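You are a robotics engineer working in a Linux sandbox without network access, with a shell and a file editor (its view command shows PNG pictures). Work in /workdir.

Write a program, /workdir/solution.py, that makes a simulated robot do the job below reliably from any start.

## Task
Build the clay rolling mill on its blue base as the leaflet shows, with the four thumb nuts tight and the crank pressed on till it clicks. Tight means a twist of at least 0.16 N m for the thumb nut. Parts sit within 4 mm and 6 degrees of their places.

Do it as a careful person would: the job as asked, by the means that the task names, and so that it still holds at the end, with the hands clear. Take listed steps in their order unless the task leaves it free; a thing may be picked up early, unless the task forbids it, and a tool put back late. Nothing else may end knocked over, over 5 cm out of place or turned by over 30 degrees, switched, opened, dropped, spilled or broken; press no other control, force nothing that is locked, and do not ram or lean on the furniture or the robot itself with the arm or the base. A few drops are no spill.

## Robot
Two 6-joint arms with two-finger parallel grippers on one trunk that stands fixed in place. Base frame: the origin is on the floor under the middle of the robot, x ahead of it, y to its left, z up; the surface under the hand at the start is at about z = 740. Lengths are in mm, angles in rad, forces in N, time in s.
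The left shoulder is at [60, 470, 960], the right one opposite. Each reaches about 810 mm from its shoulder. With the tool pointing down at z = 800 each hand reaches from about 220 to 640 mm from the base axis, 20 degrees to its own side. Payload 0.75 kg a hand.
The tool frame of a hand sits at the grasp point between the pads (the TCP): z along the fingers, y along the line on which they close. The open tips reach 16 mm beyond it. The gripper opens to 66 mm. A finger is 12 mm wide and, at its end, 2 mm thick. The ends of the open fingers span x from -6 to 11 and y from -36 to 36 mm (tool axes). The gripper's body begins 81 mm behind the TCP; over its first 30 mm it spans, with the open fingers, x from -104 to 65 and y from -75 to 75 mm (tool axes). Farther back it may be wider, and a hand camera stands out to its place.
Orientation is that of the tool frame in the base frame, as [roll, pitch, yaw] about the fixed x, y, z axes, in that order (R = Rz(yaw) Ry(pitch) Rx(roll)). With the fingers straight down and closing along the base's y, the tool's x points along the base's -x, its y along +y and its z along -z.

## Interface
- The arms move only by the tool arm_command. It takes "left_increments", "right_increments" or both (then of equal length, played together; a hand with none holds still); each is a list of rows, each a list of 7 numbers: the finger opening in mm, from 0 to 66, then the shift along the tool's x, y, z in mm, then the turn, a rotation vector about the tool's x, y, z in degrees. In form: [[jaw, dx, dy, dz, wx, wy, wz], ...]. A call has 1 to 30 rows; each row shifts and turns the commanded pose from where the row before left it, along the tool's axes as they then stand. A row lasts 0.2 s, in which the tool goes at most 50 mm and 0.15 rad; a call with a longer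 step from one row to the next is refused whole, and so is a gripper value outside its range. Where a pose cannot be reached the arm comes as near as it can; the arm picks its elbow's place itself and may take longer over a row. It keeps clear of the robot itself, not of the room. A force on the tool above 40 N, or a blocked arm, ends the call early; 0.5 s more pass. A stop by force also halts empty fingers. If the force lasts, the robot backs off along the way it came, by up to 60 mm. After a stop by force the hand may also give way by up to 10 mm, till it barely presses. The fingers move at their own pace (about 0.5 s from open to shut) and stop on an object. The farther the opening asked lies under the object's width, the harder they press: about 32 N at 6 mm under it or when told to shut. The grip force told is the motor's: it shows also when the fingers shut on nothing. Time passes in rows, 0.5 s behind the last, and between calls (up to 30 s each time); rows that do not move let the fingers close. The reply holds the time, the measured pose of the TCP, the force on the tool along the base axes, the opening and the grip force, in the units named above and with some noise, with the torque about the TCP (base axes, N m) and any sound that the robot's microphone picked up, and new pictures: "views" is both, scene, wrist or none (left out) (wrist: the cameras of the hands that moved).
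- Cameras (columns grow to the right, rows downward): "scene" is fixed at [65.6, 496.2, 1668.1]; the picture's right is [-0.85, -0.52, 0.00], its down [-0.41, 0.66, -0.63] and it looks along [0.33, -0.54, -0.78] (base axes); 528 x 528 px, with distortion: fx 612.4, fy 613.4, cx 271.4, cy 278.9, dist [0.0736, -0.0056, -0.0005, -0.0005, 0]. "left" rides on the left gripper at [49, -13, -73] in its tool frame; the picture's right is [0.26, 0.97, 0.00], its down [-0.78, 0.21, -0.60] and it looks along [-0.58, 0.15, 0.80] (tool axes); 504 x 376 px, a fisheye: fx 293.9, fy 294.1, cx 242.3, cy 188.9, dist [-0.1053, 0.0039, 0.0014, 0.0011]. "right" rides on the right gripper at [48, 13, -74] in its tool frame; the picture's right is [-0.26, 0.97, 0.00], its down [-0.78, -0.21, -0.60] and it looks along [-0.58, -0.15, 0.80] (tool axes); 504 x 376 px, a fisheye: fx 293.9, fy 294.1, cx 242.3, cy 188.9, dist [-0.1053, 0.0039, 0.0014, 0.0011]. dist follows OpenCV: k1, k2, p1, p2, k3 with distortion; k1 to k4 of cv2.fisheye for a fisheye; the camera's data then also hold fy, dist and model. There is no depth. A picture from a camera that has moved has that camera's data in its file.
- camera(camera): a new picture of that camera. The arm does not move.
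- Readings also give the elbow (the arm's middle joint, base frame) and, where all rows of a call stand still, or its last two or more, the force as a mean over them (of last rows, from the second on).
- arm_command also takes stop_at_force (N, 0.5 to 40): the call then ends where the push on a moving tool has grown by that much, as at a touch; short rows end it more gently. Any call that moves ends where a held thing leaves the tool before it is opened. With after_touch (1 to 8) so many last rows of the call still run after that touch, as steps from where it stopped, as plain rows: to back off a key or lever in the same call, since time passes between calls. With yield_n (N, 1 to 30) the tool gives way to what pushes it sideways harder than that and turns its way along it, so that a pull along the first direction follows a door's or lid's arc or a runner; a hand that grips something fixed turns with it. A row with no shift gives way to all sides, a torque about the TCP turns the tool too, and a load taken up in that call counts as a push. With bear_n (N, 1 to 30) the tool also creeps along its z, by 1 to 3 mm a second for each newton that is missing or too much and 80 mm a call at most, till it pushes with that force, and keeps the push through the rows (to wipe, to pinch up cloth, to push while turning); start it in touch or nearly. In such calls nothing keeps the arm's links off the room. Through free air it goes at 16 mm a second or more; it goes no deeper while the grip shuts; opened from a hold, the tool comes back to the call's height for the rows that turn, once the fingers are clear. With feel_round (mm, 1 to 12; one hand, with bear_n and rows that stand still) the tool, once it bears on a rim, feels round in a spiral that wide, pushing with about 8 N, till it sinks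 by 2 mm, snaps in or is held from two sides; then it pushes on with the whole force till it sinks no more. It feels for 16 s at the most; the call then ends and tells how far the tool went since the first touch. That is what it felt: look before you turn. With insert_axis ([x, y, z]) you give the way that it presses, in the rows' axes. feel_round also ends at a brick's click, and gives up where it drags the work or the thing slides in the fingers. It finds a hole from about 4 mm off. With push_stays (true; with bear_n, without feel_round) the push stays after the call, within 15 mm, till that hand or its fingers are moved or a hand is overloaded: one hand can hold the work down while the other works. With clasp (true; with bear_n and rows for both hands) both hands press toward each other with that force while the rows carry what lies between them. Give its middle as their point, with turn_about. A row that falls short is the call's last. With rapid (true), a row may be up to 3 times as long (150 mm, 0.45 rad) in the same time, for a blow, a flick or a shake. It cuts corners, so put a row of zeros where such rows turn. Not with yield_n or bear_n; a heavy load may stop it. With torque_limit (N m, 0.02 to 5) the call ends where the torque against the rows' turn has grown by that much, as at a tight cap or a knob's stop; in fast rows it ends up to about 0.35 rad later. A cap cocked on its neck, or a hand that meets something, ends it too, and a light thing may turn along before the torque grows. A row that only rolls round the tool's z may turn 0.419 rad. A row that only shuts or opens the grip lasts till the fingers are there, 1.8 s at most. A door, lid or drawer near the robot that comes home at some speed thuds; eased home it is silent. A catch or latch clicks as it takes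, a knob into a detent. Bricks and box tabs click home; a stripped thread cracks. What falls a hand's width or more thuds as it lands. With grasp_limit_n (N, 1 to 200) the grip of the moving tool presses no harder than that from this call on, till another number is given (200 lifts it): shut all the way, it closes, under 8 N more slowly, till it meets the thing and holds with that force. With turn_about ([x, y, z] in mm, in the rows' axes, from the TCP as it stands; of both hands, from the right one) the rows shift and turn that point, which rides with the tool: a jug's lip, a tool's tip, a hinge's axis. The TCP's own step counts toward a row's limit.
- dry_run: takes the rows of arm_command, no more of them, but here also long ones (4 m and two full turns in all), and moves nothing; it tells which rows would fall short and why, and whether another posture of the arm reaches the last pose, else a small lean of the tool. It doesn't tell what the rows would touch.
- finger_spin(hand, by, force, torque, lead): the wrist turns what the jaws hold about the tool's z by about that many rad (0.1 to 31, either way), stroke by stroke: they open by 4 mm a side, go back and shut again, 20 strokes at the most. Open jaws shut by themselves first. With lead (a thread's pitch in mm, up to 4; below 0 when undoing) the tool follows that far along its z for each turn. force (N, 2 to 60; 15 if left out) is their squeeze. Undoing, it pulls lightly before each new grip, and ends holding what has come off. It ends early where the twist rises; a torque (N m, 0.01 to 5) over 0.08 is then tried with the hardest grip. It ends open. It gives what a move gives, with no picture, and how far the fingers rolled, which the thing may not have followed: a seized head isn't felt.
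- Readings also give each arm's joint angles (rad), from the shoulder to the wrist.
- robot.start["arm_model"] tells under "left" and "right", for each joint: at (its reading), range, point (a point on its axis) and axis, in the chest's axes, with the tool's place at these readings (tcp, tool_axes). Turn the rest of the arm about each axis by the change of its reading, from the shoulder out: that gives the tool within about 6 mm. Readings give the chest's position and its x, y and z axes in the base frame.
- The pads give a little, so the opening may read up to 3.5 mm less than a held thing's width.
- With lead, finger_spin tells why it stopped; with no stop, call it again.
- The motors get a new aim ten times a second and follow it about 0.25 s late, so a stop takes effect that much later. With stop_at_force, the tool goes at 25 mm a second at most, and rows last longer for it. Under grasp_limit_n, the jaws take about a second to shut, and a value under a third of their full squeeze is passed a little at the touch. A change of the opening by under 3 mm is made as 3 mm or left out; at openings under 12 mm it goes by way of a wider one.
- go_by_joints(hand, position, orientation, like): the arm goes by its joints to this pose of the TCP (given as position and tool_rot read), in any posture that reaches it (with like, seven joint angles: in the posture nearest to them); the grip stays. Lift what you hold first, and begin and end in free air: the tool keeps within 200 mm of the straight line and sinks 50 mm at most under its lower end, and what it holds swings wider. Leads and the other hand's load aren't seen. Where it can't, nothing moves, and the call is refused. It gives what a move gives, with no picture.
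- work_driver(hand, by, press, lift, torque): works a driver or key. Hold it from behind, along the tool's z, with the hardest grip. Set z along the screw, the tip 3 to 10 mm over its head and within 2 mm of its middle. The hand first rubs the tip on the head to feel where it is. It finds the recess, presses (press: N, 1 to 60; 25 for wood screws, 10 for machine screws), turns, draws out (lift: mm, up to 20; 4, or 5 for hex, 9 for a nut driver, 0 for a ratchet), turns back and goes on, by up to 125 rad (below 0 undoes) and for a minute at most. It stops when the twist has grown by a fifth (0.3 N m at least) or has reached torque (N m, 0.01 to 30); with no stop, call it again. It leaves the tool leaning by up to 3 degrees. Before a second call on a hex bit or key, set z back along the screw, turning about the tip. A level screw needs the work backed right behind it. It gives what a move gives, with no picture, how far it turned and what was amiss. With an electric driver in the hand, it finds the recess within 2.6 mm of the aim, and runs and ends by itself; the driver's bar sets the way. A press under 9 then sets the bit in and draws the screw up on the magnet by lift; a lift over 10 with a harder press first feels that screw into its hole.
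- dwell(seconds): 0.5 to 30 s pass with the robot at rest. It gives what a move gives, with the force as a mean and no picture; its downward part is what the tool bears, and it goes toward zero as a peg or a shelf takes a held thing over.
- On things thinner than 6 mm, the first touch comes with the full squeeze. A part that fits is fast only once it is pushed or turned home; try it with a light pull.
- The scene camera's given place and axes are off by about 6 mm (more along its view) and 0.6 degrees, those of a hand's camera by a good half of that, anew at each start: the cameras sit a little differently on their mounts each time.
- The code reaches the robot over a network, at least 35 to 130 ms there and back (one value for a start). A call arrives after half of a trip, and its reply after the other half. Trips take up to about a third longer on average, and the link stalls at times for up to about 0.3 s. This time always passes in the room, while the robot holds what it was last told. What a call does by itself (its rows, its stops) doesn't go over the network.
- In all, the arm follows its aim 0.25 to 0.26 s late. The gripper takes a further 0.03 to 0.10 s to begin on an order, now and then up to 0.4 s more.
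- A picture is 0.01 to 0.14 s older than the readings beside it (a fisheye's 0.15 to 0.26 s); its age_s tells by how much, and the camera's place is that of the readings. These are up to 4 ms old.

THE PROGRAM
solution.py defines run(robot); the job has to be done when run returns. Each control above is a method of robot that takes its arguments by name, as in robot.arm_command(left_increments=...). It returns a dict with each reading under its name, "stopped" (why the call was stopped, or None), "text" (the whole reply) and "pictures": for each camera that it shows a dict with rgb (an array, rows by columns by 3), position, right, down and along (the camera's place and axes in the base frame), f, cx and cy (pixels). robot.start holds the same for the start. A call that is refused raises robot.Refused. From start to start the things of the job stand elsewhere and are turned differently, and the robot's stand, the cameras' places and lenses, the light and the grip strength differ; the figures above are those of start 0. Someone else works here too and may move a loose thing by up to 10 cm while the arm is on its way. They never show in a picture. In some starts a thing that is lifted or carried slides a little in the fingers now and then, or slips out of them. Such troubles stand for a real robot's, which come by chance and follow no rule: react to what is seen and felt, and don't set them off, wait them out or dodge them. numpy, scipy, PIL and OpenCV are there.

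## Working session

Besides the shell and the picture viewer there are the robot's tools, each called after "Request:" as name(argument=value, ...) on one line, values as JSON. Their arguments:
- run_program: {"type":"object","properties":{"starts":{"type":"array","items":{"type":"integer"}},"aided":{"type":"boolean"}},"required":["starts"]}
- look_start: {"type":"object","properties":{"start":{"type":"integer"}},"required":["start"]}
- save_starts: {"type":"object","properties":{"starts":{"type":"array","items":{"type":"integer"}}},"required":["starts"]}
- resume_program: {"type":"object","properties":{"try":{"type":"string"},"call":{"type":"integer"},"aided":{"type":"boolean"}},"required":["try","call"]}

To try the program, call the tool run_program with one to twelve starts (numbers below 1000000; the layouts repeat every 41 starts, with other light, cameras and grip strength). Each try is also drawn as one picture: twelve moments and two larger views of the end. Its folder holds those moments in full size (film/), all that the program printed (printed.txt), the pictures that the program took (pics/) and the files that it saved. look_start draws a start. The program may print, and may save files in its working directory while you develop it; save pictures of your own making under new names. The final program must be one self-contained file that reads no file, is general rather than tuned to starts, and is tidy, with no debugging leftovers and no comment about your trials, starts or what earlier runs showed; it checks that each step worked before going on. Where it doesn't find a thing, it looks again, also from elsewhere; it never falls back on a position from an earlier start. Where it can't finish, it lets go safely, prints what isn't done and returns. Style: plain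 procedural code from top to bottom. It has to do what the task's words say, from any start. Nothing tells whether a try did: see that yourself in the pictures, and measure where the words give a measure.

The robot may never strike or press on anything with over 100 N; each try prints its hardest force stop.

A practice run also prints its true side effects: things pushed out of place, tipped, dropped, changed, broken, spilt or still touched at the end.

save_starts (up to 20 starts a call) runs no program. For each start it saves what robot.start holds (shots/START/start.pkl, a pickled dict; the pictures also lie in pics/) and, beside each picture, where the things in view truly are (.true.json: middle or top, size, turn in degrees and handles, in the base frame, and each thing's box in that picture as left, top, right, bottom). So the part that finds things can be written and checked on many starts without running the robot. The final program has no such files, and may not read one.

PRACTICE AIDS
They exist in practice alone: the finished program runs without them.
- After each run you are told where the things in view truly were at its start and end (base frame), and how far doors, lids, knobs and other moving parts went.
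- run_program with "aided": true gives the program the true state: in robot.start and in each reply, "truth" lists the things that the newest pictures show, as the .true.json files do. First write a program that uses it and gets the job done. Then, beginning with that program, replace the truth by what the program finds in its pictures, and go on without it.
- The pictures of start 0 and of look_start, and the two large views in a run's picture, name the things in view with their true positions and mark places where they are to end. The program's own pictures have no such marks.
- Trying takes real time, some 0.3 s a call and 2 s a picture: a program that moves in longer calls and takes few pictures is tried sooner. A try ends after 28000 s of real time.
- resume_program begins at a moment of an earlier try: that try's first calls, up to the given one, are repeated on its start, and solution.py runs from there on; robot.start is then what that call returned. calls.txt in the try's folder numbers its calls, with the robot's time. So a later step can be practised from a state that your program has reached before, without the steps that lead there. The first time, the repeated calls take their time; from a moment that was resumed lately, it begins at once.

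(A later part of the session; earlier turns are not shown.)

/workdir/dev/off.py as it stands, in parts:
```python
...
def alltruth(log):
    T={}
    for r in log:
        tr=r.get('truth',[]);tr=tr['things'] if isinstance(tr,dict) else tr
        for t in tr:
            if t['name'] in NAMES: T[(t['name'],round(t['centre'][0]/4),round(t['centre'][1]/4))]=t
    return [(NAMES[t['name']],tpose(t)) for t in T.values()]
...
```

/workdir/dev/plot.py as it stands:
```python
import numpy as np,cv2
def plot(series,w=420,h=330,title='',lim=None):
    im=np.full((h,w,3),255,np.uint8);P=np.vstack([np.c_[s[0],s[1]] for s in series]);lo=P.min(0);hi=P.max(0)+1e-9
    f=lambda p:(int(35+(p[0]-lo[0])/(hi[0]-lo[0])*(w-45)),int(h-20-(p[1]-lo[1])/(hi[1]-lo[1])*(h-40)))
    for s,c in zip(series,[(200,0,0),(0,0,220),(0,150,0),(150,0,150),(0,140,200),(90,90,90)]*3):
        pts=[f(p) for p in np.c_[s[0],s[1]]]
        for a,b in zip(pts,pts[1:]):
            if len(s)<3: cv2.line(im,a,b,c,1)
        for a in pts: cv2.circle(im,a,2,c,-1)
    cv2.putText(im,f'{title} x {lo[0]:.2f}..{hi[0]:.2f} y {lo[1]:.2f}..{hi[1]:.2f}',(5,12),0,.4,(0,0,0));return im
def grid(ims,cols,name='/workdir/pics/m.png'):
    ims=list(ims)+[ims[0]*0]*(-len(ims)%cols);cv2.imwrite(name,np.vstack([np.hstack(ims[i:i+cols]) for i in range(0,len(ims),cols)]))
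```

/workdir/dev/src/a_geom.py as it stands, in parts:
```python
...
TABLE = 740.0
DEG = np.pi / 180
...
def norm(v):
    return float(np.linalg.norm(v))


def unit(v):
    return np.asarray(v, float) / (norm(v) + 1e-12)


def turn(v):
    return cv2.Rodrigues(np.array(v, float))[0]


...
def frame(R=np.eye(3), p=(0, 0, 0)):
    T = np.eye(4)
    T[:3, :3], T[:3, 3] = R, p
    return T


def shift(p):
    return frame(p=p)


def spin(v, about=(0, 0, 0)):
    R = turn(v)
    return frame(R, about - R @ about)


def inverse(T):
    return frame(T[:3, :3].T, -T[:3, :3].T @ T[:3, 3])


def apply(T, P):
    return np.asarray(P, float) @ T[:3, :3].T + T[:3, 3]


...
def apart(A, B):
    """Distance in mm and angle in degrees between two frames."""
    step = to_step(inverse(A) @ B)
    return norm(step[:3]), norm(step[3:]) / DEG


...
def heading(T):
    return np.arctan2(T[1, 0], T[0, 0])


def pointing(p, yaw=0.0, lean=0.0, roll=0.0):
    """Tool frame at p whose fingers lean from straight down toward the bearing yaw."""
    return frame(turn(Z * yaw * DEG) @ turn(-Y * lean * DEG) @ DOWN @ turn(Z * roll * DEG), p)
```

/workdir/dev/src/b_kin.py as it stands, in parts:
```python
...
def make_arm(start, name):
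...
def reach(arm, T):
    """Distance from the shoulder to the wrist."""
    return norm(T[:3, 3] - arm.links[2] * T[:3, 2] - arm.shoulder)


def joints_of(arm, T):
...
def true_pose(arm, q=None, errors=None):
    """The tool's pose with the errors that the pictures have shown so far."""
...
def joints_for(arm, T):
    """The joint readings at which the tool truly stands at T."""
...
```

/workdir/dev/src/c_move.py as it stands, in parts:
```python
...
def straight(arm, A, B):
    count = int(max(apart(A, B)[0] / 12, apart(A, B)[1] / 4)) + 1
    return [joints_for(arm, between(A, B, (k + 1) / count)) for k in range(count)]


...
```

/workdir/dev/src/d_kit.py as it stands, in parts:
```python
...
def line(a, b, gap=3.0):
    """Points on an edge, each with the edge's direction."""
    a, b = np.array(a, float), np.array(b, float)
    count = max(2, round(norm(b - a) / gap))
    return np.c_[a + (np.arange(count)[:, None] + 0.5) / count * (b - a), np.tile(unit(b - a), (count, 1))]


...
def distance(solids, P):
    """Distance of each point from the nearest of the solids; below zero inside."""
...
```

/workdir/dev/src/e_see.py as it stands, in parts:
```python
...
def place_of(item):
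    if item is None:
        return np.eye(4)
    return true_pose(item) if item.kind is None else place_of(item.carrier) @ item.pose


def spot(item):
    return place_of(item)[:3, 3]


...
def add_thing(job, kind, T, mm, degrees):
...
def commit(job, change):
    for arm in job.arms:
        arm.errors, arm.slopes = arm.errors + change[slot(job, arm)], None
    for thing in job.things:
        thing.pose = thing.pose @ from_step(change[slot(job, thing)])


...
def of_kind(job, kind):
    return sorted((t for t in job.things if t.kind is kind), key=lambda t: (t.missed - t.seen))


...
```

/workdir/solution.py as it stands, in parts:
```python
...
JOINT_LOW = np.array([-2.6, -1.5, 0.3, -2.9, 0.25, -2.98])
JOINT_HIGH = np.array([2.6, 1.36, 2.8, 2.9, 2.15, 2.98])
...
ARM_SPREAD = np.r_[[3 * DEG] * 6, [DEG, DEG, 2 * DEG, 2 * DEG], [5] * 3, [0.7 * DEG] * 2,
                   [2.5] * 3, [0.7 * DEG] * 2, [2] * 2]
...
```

```bash
cd /workdir/dev
cat > src/f_plan.py <<'E'

# ---------------------------------------------------------------- planning grips and paths

EASY_REACH, FULL_REACH = 530.0, 588.0
HAND = [box((-28, 28), (-77, 77), (-125, -81)), box((-32, 32), (-32, 32), (-235, -125)),
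        box((-106, -28), (-25, 25), (-140, -87)), box((28, 66), (-26, 26), (-100, -70))]
HAND_CORNERS = np.vstack([list(product(*zip(s.a, s.b))) for s in HAND])
GRID = np.array(list(product(np.arange(150, 800, 10), np.arange(-600, 610, 10), [TABLE])))


def make_holds(points, width, leans, closes_along_x=False):
    """Ways to hold a thing, as tool frames in its own frame, with the lean about the closing line."""
    base = pointing((0, 0, 0), 90.0 * closes_along_x)
    return [Record(tool=shift(p) @ base @ spin(Y * lean * DEG), width=width, lean=lean,
                   cost=cost + abs(lean) / 20 + (lean / 35) ** 2) for p, cost in points for lean in leans]


def equip_kinds():
    """Gives each kind its holds, the turns that leave it alike, and the tilts that closing fingers may give it."""
    leans, half_turn = (0, 10, -10, 20, -20, 30, -30, 40, -40, 50), [np.eye(4), spin(Z * np.pi)]
    for kind in KINDS:
        kind.alike, kind.tilts = half_turn, []
    for kind in (BEARING, SPACER, CAP):
        top = kind.solids[0].b[2]
        kind.holds = make_holds([((x, 0, top + up), abs(x) / 8 + abs(up + 4) / 12)
                                 for x in (0, -15, 15) for up in (-4, 1)], 20, leans)
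        kind.tilts = [(spin(-X * s * a * DEG, Y * s * 10), a / 5) for s in PAIR for a in (12, 24)]
    for kind in (IDLER, DRIVER):
        kind.holds = make_holds([((0, y, 8), abs(y) / 20) for y in (0, -20, 20)], 32, leans[:7], True)
        kind.holds += [Record(**{**vars(h), "tool": spin(Z * np.pi) @ h.tool}) for h in kind.holds]
        kind.alike = [spin(Y * a * DEG) for a in (0, 15, -15)]
    IDLER.alike = IDLER.alike + [spin(Z * np.pi) @ S for S in IDLER.alike]
    BOARD.holds = make_holds([((0, y, 60), abs(y) / 20) for y in (0, -14, 14, -28, 28)], 52, leans, True)
    BOARD.holds += make_holds([((0, s * 48.2, 74), 3) for s in PAIR], 7.7, leans)
    NUT.holds = make_holds([((0, 0, 20.5), 0)], 25, (0,)) + make_holds([((0, 0, 18), 0)], 25, (10, 20, 30, 40, 50))
    NUT.alike = [spin(Z * a * DEG) for a in range(0, 360, 20)]
    CRANK.holds = make_holds([((0, -7, 7), 0)], 21, (20, 30, 40), True)
    CRANK.holds += make_holds([((22, -21, 8), 2)], 6, leans)
    CRANK.holds += [Record(**{**vars(h), "tool": h.tool @ spin(Z * np.pi)}) for h in CRANK.holds]
    CRANK.alike = [np.eye(4)]


equip_kinds()


def strain(arm, T):
    """How awkward a pose is for an arm; infinite where it cannot get there."""
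    far = reach(arm, T)
    if far > FULL_REACH:
        return np.inf
    q = joints_of(arm, T)
    room = min((q - JOINT_LOW).min(), (JOINT_HIGH - q).min())
    return np.inf if room < 0 else (max(0, far - EASY_REACH) / 28) ** 2 + max(0, 1 - room / 0.3) * 2 + abs(q[5]) / 4


def cloud_of(things):
    return np.vstack([np.zeros((0, 3))] + [apply(place_of(t), t.kind.cloud) for t in things])


def obstacles(job, *leave_out):
    return cloud_of([t for t in job.things if not any(t is o for o in leave_out) and not in_hand(t)])


def in_hand(thing):
    return thing.carrier is not None and thing.carrier.kind is None


def hand_distance(Q, gap):
    """Distance of points, given in the tool frame, from the hand."""
    x, y, back = Q[:, 0] - 3, np.abs(Q[:, 1]) - gap / 2, 17 - Q[:, 2]
    width = np.maximum(-x - np.minimum(5 + 0.36 * back, 31), x - np.minimum(6.5 + 0.27 * back, 24))
    out = np.c_[0.95 * width, np.maximum(-y, 0.92 * (y - np.minimum(2.2 + 0.43 * back, 26))), np.abs(back - 49) - 49]
    finger = np.linalg.norm(np.maximum(out, 0), axis=1) + np.minimum(out.max(1), 0)
    return np.minimum(finger, distance(HAND, Q))


def clearance(job, T, gap, cloud, load=None):
    """How far the hand at T, and the thing that it holds, keep from the table, the leaflet and the points."""
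    tips = [(x, s * (gap / 2 + 2), 17) for x in (-2, 9) for s in PAIR]
    corners = apply(T, np.vstack([tips, HAND_CORNERS]))
    low, high = corners.min(0) - 30, corners.max(0) + 30
    room = min(corners[:4, 2].min() - TABLE + 2, corners[4:, 2].min() - TABLE - 8)
    facing = corners[np.abs(corners[:, 1] - job.leaflet[1]) < 230]
    if len(facing):
        room = min(room, (job.leaflet[0] + 0.3 * (facing[:, 2] - TABLE) - facing[:, 0]).min())
    near = cloud[((cloud > low) & (cloud < high)).all(1)]
    if len(near):
        room = min(room, hand_distance(apply(inverse(T), near), gap).min())
    if load is not None:
        carried = T @ load.pose
        near = cloud[np.linalg.norm(cloud - apply(carried, load.kind.middle), axis=1) < load.kind.radius + 30]
        room = min(room, apply(carried, load.kind.cloud)[:, 2].min() - TABLE,
                   distance(load.kind.solids, apply(inverse(carried), near)).min(initial=30))
    return room


def crowding(room):
    return np.inf if room < 1.0 else 2 * max(0, 1 - room / 5) ** 2


def backed(T, by):
    return T @ shift(-Z * by)


def way_to_take(job, arm, kind, T, hold, cloud):
    """The best tool pose for taking a thing at T with this hold."""
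    options = []
    for S, (tilt, extra) in product(kind.alike, [(np.eye(4), 0)] + kind.tilts):
        tool = T @ tilt @ S @ hold.tool
        options.append((strain(arm, tool) + extra + norm(S[:2, 2]), tool, tilt, S))
    best = Record(cost=np.inf)
    for cost, tool, tilt, S in sorted(options, key=lambda o: o[0]):
        if cost >= best.cost:
            break
        for spare in (26, 18) if norm(tilt[:2, 2]) > 0 else (14, 9):
            jaw = min(66, hold.width + spare)
            room = min(clearance(job, backed(tool, by), jaw, cloud) for by in (0, 20, 45))
            if cost + crowding(room) + (spare == 9) < best.cost:
                best = Record(cost=cost + crowding(room) + (spare == 9), arm=arm, hold=hold, jaw=jaw,
                              tool=inverse(T) @ tool, held=inverse(S @ hold.tool))
            if room > 4:
                break
    return best


def way_to_put(job, arm, goals, tool, width, cloud, drops=(0,), rise=25):
    """The best of the goal poses for a thing that is held with the tool at `tool` in its frame."""
    best = Record(cost=np.inf)
    for cost, k in sorted((strain(arm, shift(Z * rise) @ T @ tool) + extra, k) for k, (T, extra) in enumerate(goals)):
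        T = goals[k][0]
        for drop in drops:
            if cost + drop / 8 < best.cost:
                room = min(clearance(job, shift(Z * (drop + up)) @ T @ tool, width + 6, cloud) for up in (0, rise / 2))
                if cost + drop / 8 + crowding(room) < best.cost:
                    best = Record(cost=cost + drop / 8 + crowding(room), goal=T, drop=drop)
    return best


def alike_goals(kind, T):
    if kind is CRANK and T[2, 3] > TABLE + 40:
        return [(T @ spin(Y * a * DEG), abs(a) / 30) for a in range(-45, 46, 15)]
    return [(T @ S, norm(S[:2, 2])) for S in kind.alike]


def way_to_fit(job, arm, kind, seat, tool, width, cloud):
    """The best way of bringing a held thing to its seat on the mill."""
    T = place_of(job.base) @ seat
    lean = np.arccos(min(1, -tool[2, 2])) / DEG
    if kind is NUT and lean > 5 or kind is BOARD and width < 20 or kind is CRANK and width < 15:
        return Record(cost=np.inf)
    drops = (0, 4, 8, 12) if kind in (BEARING, SPACER, CAP) else (0,)
    rise = 20 if kind in (NUT, CRANK) else 0.6 * (TABLE + STUD_TOP - T[2, 3])
    return way_to_put(job, arm, alike_goals(kind, T), tool, width, cloud, drops, rise)


def fitting_holds(job, kind, seat, cloud):
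    """The holds with which an arm could fit a thing of this kind, best first."""
    ways = [(hold.cost + way_to_fit(job, arm, kind, seat, hold.tool, hold.width, cloud).cost, arm, hold)
            for arm in job.arms for hold in kind.holds if abs(hold.lean) <= 20 or kind is CRANK]
    return sorted((w for w in ways if w[0] < np.inf), key=lambda w: w[0])


def direct_way(job, kind, T, fitting, cloud):
    """The best way of taking a thing at T that also suits its seat."""
    best = Record(cost=np.inf)
    cloud = np.vstack([cloud, apply(T, kind.cloud)])
    for cost, arm, hold in fitting:
        if cost < best.cost:
            way = way_to_take(job, arm, kind, T, hold, cloud)
            way.cost += cost
            best = way if way.cost < best.cost else best
    return best


def bare_table(job):
    """A map of how far each place is from anything but the bare table."""
    bare = (job.bare >= 1) & (job.bare >= 0.7 * job.watched)
    for thing in job.things:
        bare |= job.was_under(thing) if False else False
    bare = cv2.morphologyEx(np.pad(bare.reshape(65, -1), 1).astype(np.uint8), cv2.MORPH_CLOSE, np.ones((3, 3)))
    bare[[0, -1]], bare[:, [0, -1]] = 0, 0
    return 10 * cv2.distanceTransform(bare, cv2.DIST_L2, 5)[1:-1, 1:-1].ravel() - 5


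def grid_index(P):
    cell = np.clip(np.round((P[:, :2] - GRID[0, :2]) / 10).astype(int), 0, (64, 120))
    return cell[:, 0] * 121 + cell[:, 1]


def free_table(job, cloud):
    """A map of how far each place is from the table's edge and from all these points."""
    free = np.ones(len(GRID), np.uint8)
    free[grid_index(cloud)] = 0
    return np.minimum(10 * cv2.distanceTransform(free.reshape(65, -1), cv2.DIST_L2, 5).ravel() - 5, bare_table(job))


def way_round(job, thing, fitting, keep_clear):
    """A way of taking a thing and a free place to set it down, from where it can then be fitted."""
    kind, cloud = thing.kind, obstacles(job, thing)
    whole = obstacles(job)
    takes = [way_to_take(job, arm, kind, place_of(thing), hold, whole) for arm in job.arms for hold in kind.holds]
    takes = sorted((w for w in takes if w.cost < np.inf), key=lambda w: w.cost + w.hold.cost)
    takes = [next(w for w in takes if (w.arm.name, w.hold.lean) == key)
             for key in dict.fromkeys((w.arm.name, w.hold.lean) for w in takes)][:9]
    free, later = free_table(job, np.vstack([cloud, keep_clear])), np.vstack([cloud, keep_clear])
    options = []
    for p, yaw in product(GRID[free > 25][::7], np.arange(0, kind.period, 30 * DEG)):
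        T = frame(turn(Z * yaw), p + Z * (16 if kind in (IDLER, DRIVER) else kind.lies))
        room = free[grid_index(apply(T, kind.cloud[::9]))].min()
        if room >= 15:
            second = min([c + least_strain(arm, kind, T, hold) for c, arm, hold in fitting[:3]])
            if second < np.inf:
                second += 2 * max(0, 1 - room / 35) + norm(p - spot(thing)) / 300
                options += [(w.cost + w.hold.cost + second + least_strain(w.arm, kind, T, w.hold), second, w, T)
                            for w in takes]
    best = Record(cost=np.inf)
    for bound, second, way, T in sorted(options, key=lambda o: o[0])[:250]:
        if bound >= best.cost - 0.3:
            break
        put = way_to_put(job, way.arm, alike_goals(kind, T), way.hold.tool, way.hold.width + 4, cloud)
        if put.cost < np.inf:
            onward = direct_way(job, kind, T, fitting[:6], later).cost
            cost = way.cost + way.hold.cost + put.cost + max(onward, second)
            best = Record(cost=cost, take=way, goal=T) if cost < best.cost else best
    return best


def least_strain(arm, kind, T, hold):
    if norm(T[:3, 3] - arm.shoulder) > FULL_REACH + 60 + 3 * abs(hold.lean):
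        return np.inf
    return min(strain(arm, T @ S @ hold.tool) for S in kind.alike[::1 + (kind is NUT)])


def within_reach(arm, T):
    wrist = T[:3, 3] - arm.links[2] * T[:3, 2] - arm.shoulder
    allowed = np.sqrt(FULL_REACH ** 2 - wrist[2] ** 2)
    return shift(-unit(wrist * [1, 1, 0]) * max(0, norm(wrist[:2]) - allowed)) @ T


def path_to(job, arm, T):
    """A joint path to T that rises as far as needed to pass over everything."""
    here, cloud = true_pose(arm), obstacles(job)
    load = arm.held
    least = min(12, *(clearance(job, end, arm.jaw, cloud, load) - 0.5 for end in (here, T)))
    path = straight(arm, here, T)
    if apart(here, T)[1] < 25 and apart(here, T)[0] < 120 and all(
            clearance(job, true_pose(arm, q), arm.jaw, cloud, load) > least for q in path):
        return path
    for lift in range(0, 260, 20):
        A, B = (within_reach(arm, shift(Z * (max(here[2, 3], T[2, 3]) + lift - end[2, 3])) @ end) for end in (here, T))
        first, last = joints_for(arm, A), joints_for(arm, B)
        middle = list(np.linspace(first, last, int(np.abs(last - first).max() / 0.05) + 2))
        if all(clearance(job, true_pose(arm, q), arm.jaw, cloud, load) > 15 for q in middle):
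            break
    return straight(arm, here, A) + middle + straight(arm, B, T)

E
python3 - <<'E'
s=open('src/f_plan.py').read()
s=s.replace("""    for thing in job.things:
        bare |= job.was_under(thing) if False else False
""","")
open('src/f_plan.py','w').write(s)
E
cat > t5.py <<'E'
from off import *
def truthjob(s):
    st=pickle.load(open(f'/workdir/shots/{s}/start.pkl','rb'))
    job=Record(arms=[make_arm(st,h) for h in('left','right')],things=[],count=0,doubt=np.diag(np.tile(ARM_SPREAD,2)**2),looks=0,robot=None)
    for k,T in alltruth([dict(truth=json.load(open(f'/workdir/shots/{s}/pics/000_{c}.true.json'))) for c in('scene','left','right')]): add_thing(job,k,T,1,1)
    if not of_kind(job,BASE): add_thing(job,BASE,shift([470,50,740]),1,1)
    job.base=of_kind(job,BASE)[0];b=spot(job.base);job.leaflet=(b[0]+185,b[1])
    ymin=min(spot(t)[1] for t in job.things)-40
    job.watched=np.ones(len(GRID));job.bare=1.*((GRID[:,0]>b[0]-230)&(GRID[:,0]<b[0]+185)&(GRID[:,1]>ymin)&(GRID[:,1]<480))
    return job
if __name__=='__main__':
  for s in range(40):
    job=truthjob(s);cl=obstacles(job);out=[];t0=time.time()
    for t in job.things:
        if t.kind in(BASE,REST): continue
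        D=min(norm((spot(t)-a.shoulder)[:2]) for a in job.arms)
        if D<520 and norm(spot(t)[:2]-spot(job.base)[:2])>190: continue
        w=min((way_to_take(job,a,t.kind,place_of(t),h,cl) for a in job.arms for h in t.kind.holds),key=lambda w:w.cost+(w.hold.cost if w.cost<1e9 else 0))
        if w.cost>1e9: out.append(f'NONE {t.kind.name[:7]} {(spot(t)-spot(job.base))[:2].round()} D{D:.0f} y{heading(t.pose)/DEG:.0f}')
        elif w.cost+w.hold.cost>5.5: out.append(f'{t.kind.name[:5]} D{D:.0f} c{w.cost+w.hold.cost:.0f} l{w.hold.lean} tip{np.arcsin(abs(w.tool[2,1]))/DEG:.0f}')
    if out: print(s,round(time.time()-t0),'; '.join(out),flush=True)
E
python3 t5.py
```

```text
1 6 NONE bearing [132. -79.] D709 y68; space D652 c9 l-20 tip12
2 2 NONE thumb n [158.  34.] D687 y3
3 2 cap D694 c13 l-20 tip24
4 4 NONE thumb n [120. -92.] D681 y-42
6 4 NONE thumb n [152.  17.] D692 y86; thumb D660 c6 l30 tip0
7 3 feed  D646 c6 l30 tip0; thumb D657 c6 l40 tip0
9 4 NONE thumb n [114.  57.] D699 y-177
11 3 space D640 c7 l-30 tip12
12 2 feed  D622 c6 l-30 tip0; feed  D604 c6 l-20 tip0
13 5 cap D682 c9 l-40 tip12
15 5 NONE cap [206.  73.] D707 y94; feed  D647 c6 l30 tip0
16 1 feed  D694 c9 l50 tip0
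17 1 NONE thumb n [142. -51.] D724 y-172
18 3 NONE thumb n [159. -21.] D720 y170
19 2 beari D634 c6 l-20 tip12; feed  D647 c7 l-30 tip0
20 3 NONE thumb n [127.   0.] D682 y-111
21 5 feed  D681 c8 l40 tip0
22 2 NONE thumb n [143.  64.] D686 y-36
24 6 thumb D677 c8 l30 tip0
25 3 NONE thumb n [  87. -142.] D624 y-160
26 4 feed  D664 c7 l40 tip0
27 3 NONE thumb n [ 136. -112.] D682 y-12
30 7 NONE idle ro [ 0. 66.] D542 y4; NONE thumb n [126.   9.] D675 y-20
32 4 thumb D681 c8 l40 tip0
33 2 NONE drive r [136. 200.] D676 y-3; feed  D622 c6 l-30 tip0; NONE thumb n [131. -35.] D705 y-10
35 4 cap D638 c6 l-30 tip12
36 1 beari D691 c15 l20 tip24
38 2 feed  D628 c6 l30 tip0; NONE thumb n [126. -53.] D719 y106; thumb D585 c6 l0 tip0
39 3 feed  D702 c11 l40 tip0
```

```bash
cd /workdir; ls dev dev/src; wc -l dev/src/*; cat dev/src/a_geom.py dev/src/b_kin.py dev/src/c_move.py
```

```text
dev:
calib.py
calib2.py
calib3.py
cam.py
dev_e4.py
dims.py
e1.py
e2.py
e3.py
e4.py
e5.py
e6.py
e7.py
e8.py
edge.py
fing.pkl
fing.py
fric.py
grip.py
kin.pkl
kin.py
kin2.py
lay.py
lib0.py
models.py
mont.py
off.py
plot.py
rec.pkl
src
t1.py
t2.py
t3.py
t4.py
t5.py
tints.pkl
views.pkl
views2.pkl
views3.pkl

dev/src:
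a_geom.py
b_kin.py
c_move.py
d_kit.py
e_see.py
f_plan.py
   87 dev/src/a_geom.py
   83 dev/src/b_kin.py
  120 dev/src/c_move.py
  118 dev/src/d_kit.py
  536 dev/src/e_see.py
  254 dev/src/f_plan.py
 1198 total
"""Builds the clay rolling mill from its kit, in the order of the leaflet."""
from itertools import product
from types import SimpleNamespace as Record

import cv2
import numpy as np

TABLE = 740.0
DEG = np.pi / 180
X, Y, Z = np.eye(3)
DOWN = np.diag([-1.0, 1.0, -1.0])


class Trouble(Exception):
    """A step did not work."""


# ---------------------------------------------------------------- geometry

def norm(v):
    return float(np.linalg.norm(v))


def unit(v):
    return np.asarray(v, float) / (norm(v) + 1e-12)


def turn(v):
    return cv2.Rodrigues(np.array(v, float))[0]


def turn_vector(R):
    return cv2.Rodrigues(np.array(R, float))[0].ravel()


def frame(R=np.eye(3), p=(0, 0, 0)):
    T = np.eye(4)
    T[:3, :3], T[:3, 3] = R, p
    return T


def shift(p):
    return frame(p=p)


def spin(v, about=(0, 0, 0)):
    R = turn(v)
    return frame(R, about - R @ about)


def inverse(T):
    return frame(T[:3, :3].T, -T[:3, :3].T @ T[:3, 3])


def apply(T, P):
    return np.asarray(P, float) @ T[:3, :3].T + T[:3, 3]


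def from_step(v):
    return frame(turn(v[3:]), v[:3])


def to_step(T):
    """Shift and turn vector of a frame; exact also for very small turns."""
    R = T[:3, :3]
    w = np.array([R[2, 1] - R[1, 2], R[0, 2] - R[2, 0], R[1, 0] - R[0, 1]]) / 2
    return np.r_[T[:3, 3], w if np.trace(R) > 2.9999 else turn_vector(R)]


def apart(A, B):
    """Distance in mm and angle in degrees between two frames."""
    step = to_step(inverse(A) @ B)
    return norm(step[:3]), norm(step[3:]) / DEG


def between(A, B, share):
    return A @ from_step(share * to_step(inverse(A) @ B))


def heading(T):
    return np.arctan2(T[1, 0], T[0, 0])


def pointing(p, yaw=0.0, lean=0.0, roll=0.0):
    """Tool frame at p whose fingers lean from straight down toward the bearing yaw."""
    return frame(turn(Z * yaw * DEG) @ turn(-Y * lean * DEG) @ DOWN @ turn(Z * roll * DEG), p)


# ---------------------------------------------------------------- arm kinematics

JOINT_LOW = np.array([-2.6, -1.5, 0.3, -2.9, 0.25, -2.98])
JOINT_HIGH = np.array([2.6, 1.36, 2.8, 2.9, 2.15, 2.98])
# Spread of an arm's own errors: joint zeros, sag under weight, stand, tool, link lengths, and a passing rest.
ARM_SPREAD = np.r_[np.array([1.5, 1.4, 1.5, 3.5, 1.8, 2.8, 0.5, 0.7, 2, 2]) * DEG, [4] * 3, [0.7 * DEG] * 2,
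                   [2.5] * 3, [0.7 * DEG] * 2, [2] * 2, [0.5] * 3, [0.15 * DEG] * 3]


def make_arm(start, name):
    model = start["arm_model"][name]
    shoulder, elbow, wrist = (np.array(model["point"][j]) for j in (1, 3, 5))
    arm = Record(name=name, kind=None, grey=np.full(3, 130.0), knows_grey=False, knows_base=False, slopes=None,
                 side=1 if name == "left" else -1, jaw=66.0, held=None, way=np.zeros(6),
                 shoulder=shoulder + start["chest position"], errors=np.zeros(len(ARM_SPREAD)),
                 links=np.array([norm(elbow - shoulder), norm(wrist - elbow), norm(model["tcp"] - wrist)]))
    take_readings(arm, start)
    arm.command = arm.faded_at = arm.read
    return arm


def take_readings(arm, reply):
    roll, pitch, yaw = reply[arm.name + "_tool_rot"]
    arm.read = frame(turn(Z * yaw) @ turn(Y * pitch) @ turn(X * roll), reply[arm.name + "_position"])
    arm.joints = joints_of(arm, arm.read)
    arm.gap = reply[arm.name + "_finger_gap"]


def reach(arm, T):
    """Distance from the shoulder to the wrist."""
    return norm(T[:3, 3] - arm.links[2] * T[:3, 2] - arm.shoulder)


def joints_of(arm, T):
    upper, lower, hand = arm.links
    w = T[:3, 3] - hand * T[:3, 2] - arm.shoulder
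    bend = np.arccos(np.clip((w @ w - upper ** 2 - lower ** 2) / (2 * upper * lower), -1, 1))
    tilt = np.arctan2(np.hypot(w[0], w[1]), w[2]) - np.arctan2(lower * np.sin(bend), upper + lower * np.cos(bend))
    waist = np.arctan2(w[1], w[0])
    R = (turn(Z * waist) @ turn(Y * (tilt + bend))).T @ T[:3, :3]
    return np.array([waist, tilt, bend, np.arctan2(R[1, 2], R[0, 2]), np.arccos(np.clip(R[2, 2], -1, 1)),
                     np.arctan2(R[2, 1], -R[2, 0])])


def chain(q, links):
    """Joint axes, points on them, and the tool frame, all from the shoulder."""
    R, p, axes, points = np.eye(3), np.zeros(3), [], []
    for axis, angle, length in zip((Z, Y, Y, Z, Y, Z), q, (0, links[0], links[1], 0, 0, links[2])):
        axes.append(R @ axis)
        points.append(p)
        R = R @ turn(axis * angle)
        p = p + R[:, 2] * length
    return np.array(axes), np.array(points), frame(R, p)


def pose_of(arm, q):
    """The tool's pose as the motors reckon it."""
    return shift(arm.shoulder) @ chain(q, arm.links)[2]


def true_pose(arm, q=None, errors=None):
    """The tool's pose with the errors that the pictures have shown so far."""
    q = arm.joints if q is None else q
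    e = arm.errors if errors is None else errors
    axes, points, T = chain(q, arm.links)
    masses = np.array([points[2] / 2, (points[2] + points[4]) / 2, T[:3, 3] - 110 * T[:3, 2]])
    angles = q + e[:6]
    for k, (j, first) in enumerate(((1, 0), (2, 1), (3, 2), (4, 2))):
        lever = np.array([0.008, 0.007, 0.009])[first:] @ (masses[first:] - points[j])
        angles[j] += e[6 + k] * (lever[0] * axes[j, 1] - lever[1] * axes[j, 0])
    T = chain(angles, arm.links + np.r_[e[20:22], 0])[2]
    return frame(turn([e[13], e[14], 0]), arm.shoulder + e[10:13]) @ T @ from_step(np.r_[e[15:20], 0] + e[22:])


def joints_for(arm, T):
    """The joint readings at which the tool truly stands at T."""
    goal = T
    for _ in range(5):
        q = joints_of(arm, goal)
        goal = pose_of(arm, q) @ inverse(true_pose(arm, q)) @ T
    return joints_of(arm, goal)


# ---------------------------------------------------------------- moving the soft arms

# Friction lets a joint trail its aim by PLAY; weight pulls it off by DROOP.
PLAY = np.array([0.15, 1.1, 0.4, 0.22, 0.25, 0.22]) * DEG
DROOP = np.array([0, -0.5, 0, 0, 0, 0]) * DEG


def rows_for(arm, aims):
    rows = []
    for q in aims:
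        T = pose_of(arm, q)
        step = to_step(inverse(arm.command) @ T)
        pieces = int(max(norm(step[:3]) / 48, norm(step[3:]) / 0.145)) + 1
        for k in range(pieces):
            part = between(arm.command, T, 1 / (pieces - k))
            step = to_step(inverse(arm.command) @ part)
            rows.append([float(v) for v in np.r_[arm.jaw, step[:3], step[3:] / DEG]])
            arm.command = part
    return rows


def note_reply(job, reply):
    for arm in job.arms:
        take_readings(arm, reply)
    job.reply = reply


def play(job, moves, **options):
    """Plays joint aims for one arm or both. Tells whether they ran to their end."""
    rows = [rows_for(arm, aims) for arm, aims in moves]
    count = max(map(len, rows))
    for (arm, _), own in zip(moves, rows):
        own += [[arm.jaw, 0, 0, 0, 0, 0, 0]] * (count - len(own))
    for k in range(0, count, 30):
        calls = {arm.name + "_increments": own[k:k + 30] for (arm, _), own in zip(moves, rows)}
        note_reply(job, job.robot.arm_command(**calls, **options))
        if job.reply["stopped"]:
            for arm, _ in moves:
                arm.command = arm.read
            return False
    return True


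def aims_along(arm, path):
    """Aims that lead each joint by its friction, so that the arm itself keeps to the path."""
    aims, last = [], arm.joints
    for q in path:
        arm.way = np.where(np.abs(q - last) > 0.02 * DEG, np.sign(q - last), arm.way)
        aims.append(q + DROOP + PLAY * arm.way)
        last = q
    return aims


def paced(arm, path, pace):
    """Takes points from a joint path, pace mm apart, with a soft start and end."""
    path = np.array([arm.joints, *path])
    poses = [pose_of(arm, q) for q in path]
    steps = [apart(a, b) for a, b in zip(poses, poses[1:])]
    way = np.r_[0, np.cumsum([max(mm / pace, degrees / min(7.5, pace / 3), 1e-6) for mm, degrees in steps])]
    count = int(way[-1]) + (3 if way[-1] > 1.5 else 1)
    speed = np.minimum(np.minimum(np.arange(count), np.arange(count)[::-1]) * 0.35 + 0.35, 1)
    marks = np.cumsum(speed) / speed.sum() * way[-1]
    return np.array([np.interp(marks, way, path[:, j]) for j in range(6)]).T


def straight(arm, A, B):
    count = int(max(apart(A, B)[0] / 12, apart(A, B)[1] / 4)) + 1
    return [joints_for(arm, between(A, B, (k + 1) / count)) for k in range(count)]


def follow(job, arm, path, pace=35.0, **options):
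    return play(job, [(arm, aims_along(arm, paced(arm, path, pace)))], **options)


def glide(job, arm, T, pace=15.0, **options):
    """Moves the tool on a straight line to its true pose T."""
    return follow(job, arm, straight(arm, true_pose(arm), T), pace, **options)


def rest(job, arm, **options):
    return play(job, [(arm, [joints_of(arm, arm.command)])], **options)


def grip(job, arm, opening, **options):
    arm.jaw = float(np.clip(opening, 0, 66))
    rest(job, arm, **options)


def correction(arm, T, point, slack):
    """The joint step that best brings the tool to T, judged at a point of the tool."""
    now = true_pose(arm)
    axes, points, _ = chain(arm.joints, arm.links)
    at = apply(now, point)
    J = np.c_[np.cross(axes, at - arm.shoulder - points), axes].T
    miss = np.r_[apply(T, point) - at, turn_vector(T[:3, :3] @ now[:3, :3].T)]
    weight = 1 / np.r_[slack, [0.5 * DEG] * 3]
    A = J * weight[:, None]
    ease = np.array([2, 0.2, 0.4, 0.15, 0.15, 0.5]) * DEG
    return np.linalg.solve(A.T @ A + np.diag(ease ** -2), A.T @ (weight * miss)), miss


def nudge(job, arm, step):
    active = np.abs(step) > np.array([0.03, 0.12, 0.07, 0.12, 0.12, 0.15]) * DEG
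    reverse = active & (np.sign(step) != arm.way)
    aim = joints_of(arm, arm.command) + 0.9 * step * active + reverse * np.sign(step) * PLAY * [1, 1.6, 1, 1, 1, 1]
    arm.way = np.where(active, np.sign(step), arm.way)
    return play(job, [(arm, [aim])])


def settle(job, arm, T, within=0.6, point=(0, 0, 0), slack=(0.4, 0.4, 1.0), tries=8):
    """Corrects the aim from the readings till the tool stands at T in free air."""
    for _ in range(tries):
        step, miss = correction(arm, T, point, slack)
        if norm(miss[:3] / slack) * min(slack) < within and norm(miss[3:]) < (0.5 + 0.5 * within) * DEG:
            return True
        if not nudge(job, arm, step):
            return False
    return norm(miss[:3]) < 3 * within
```

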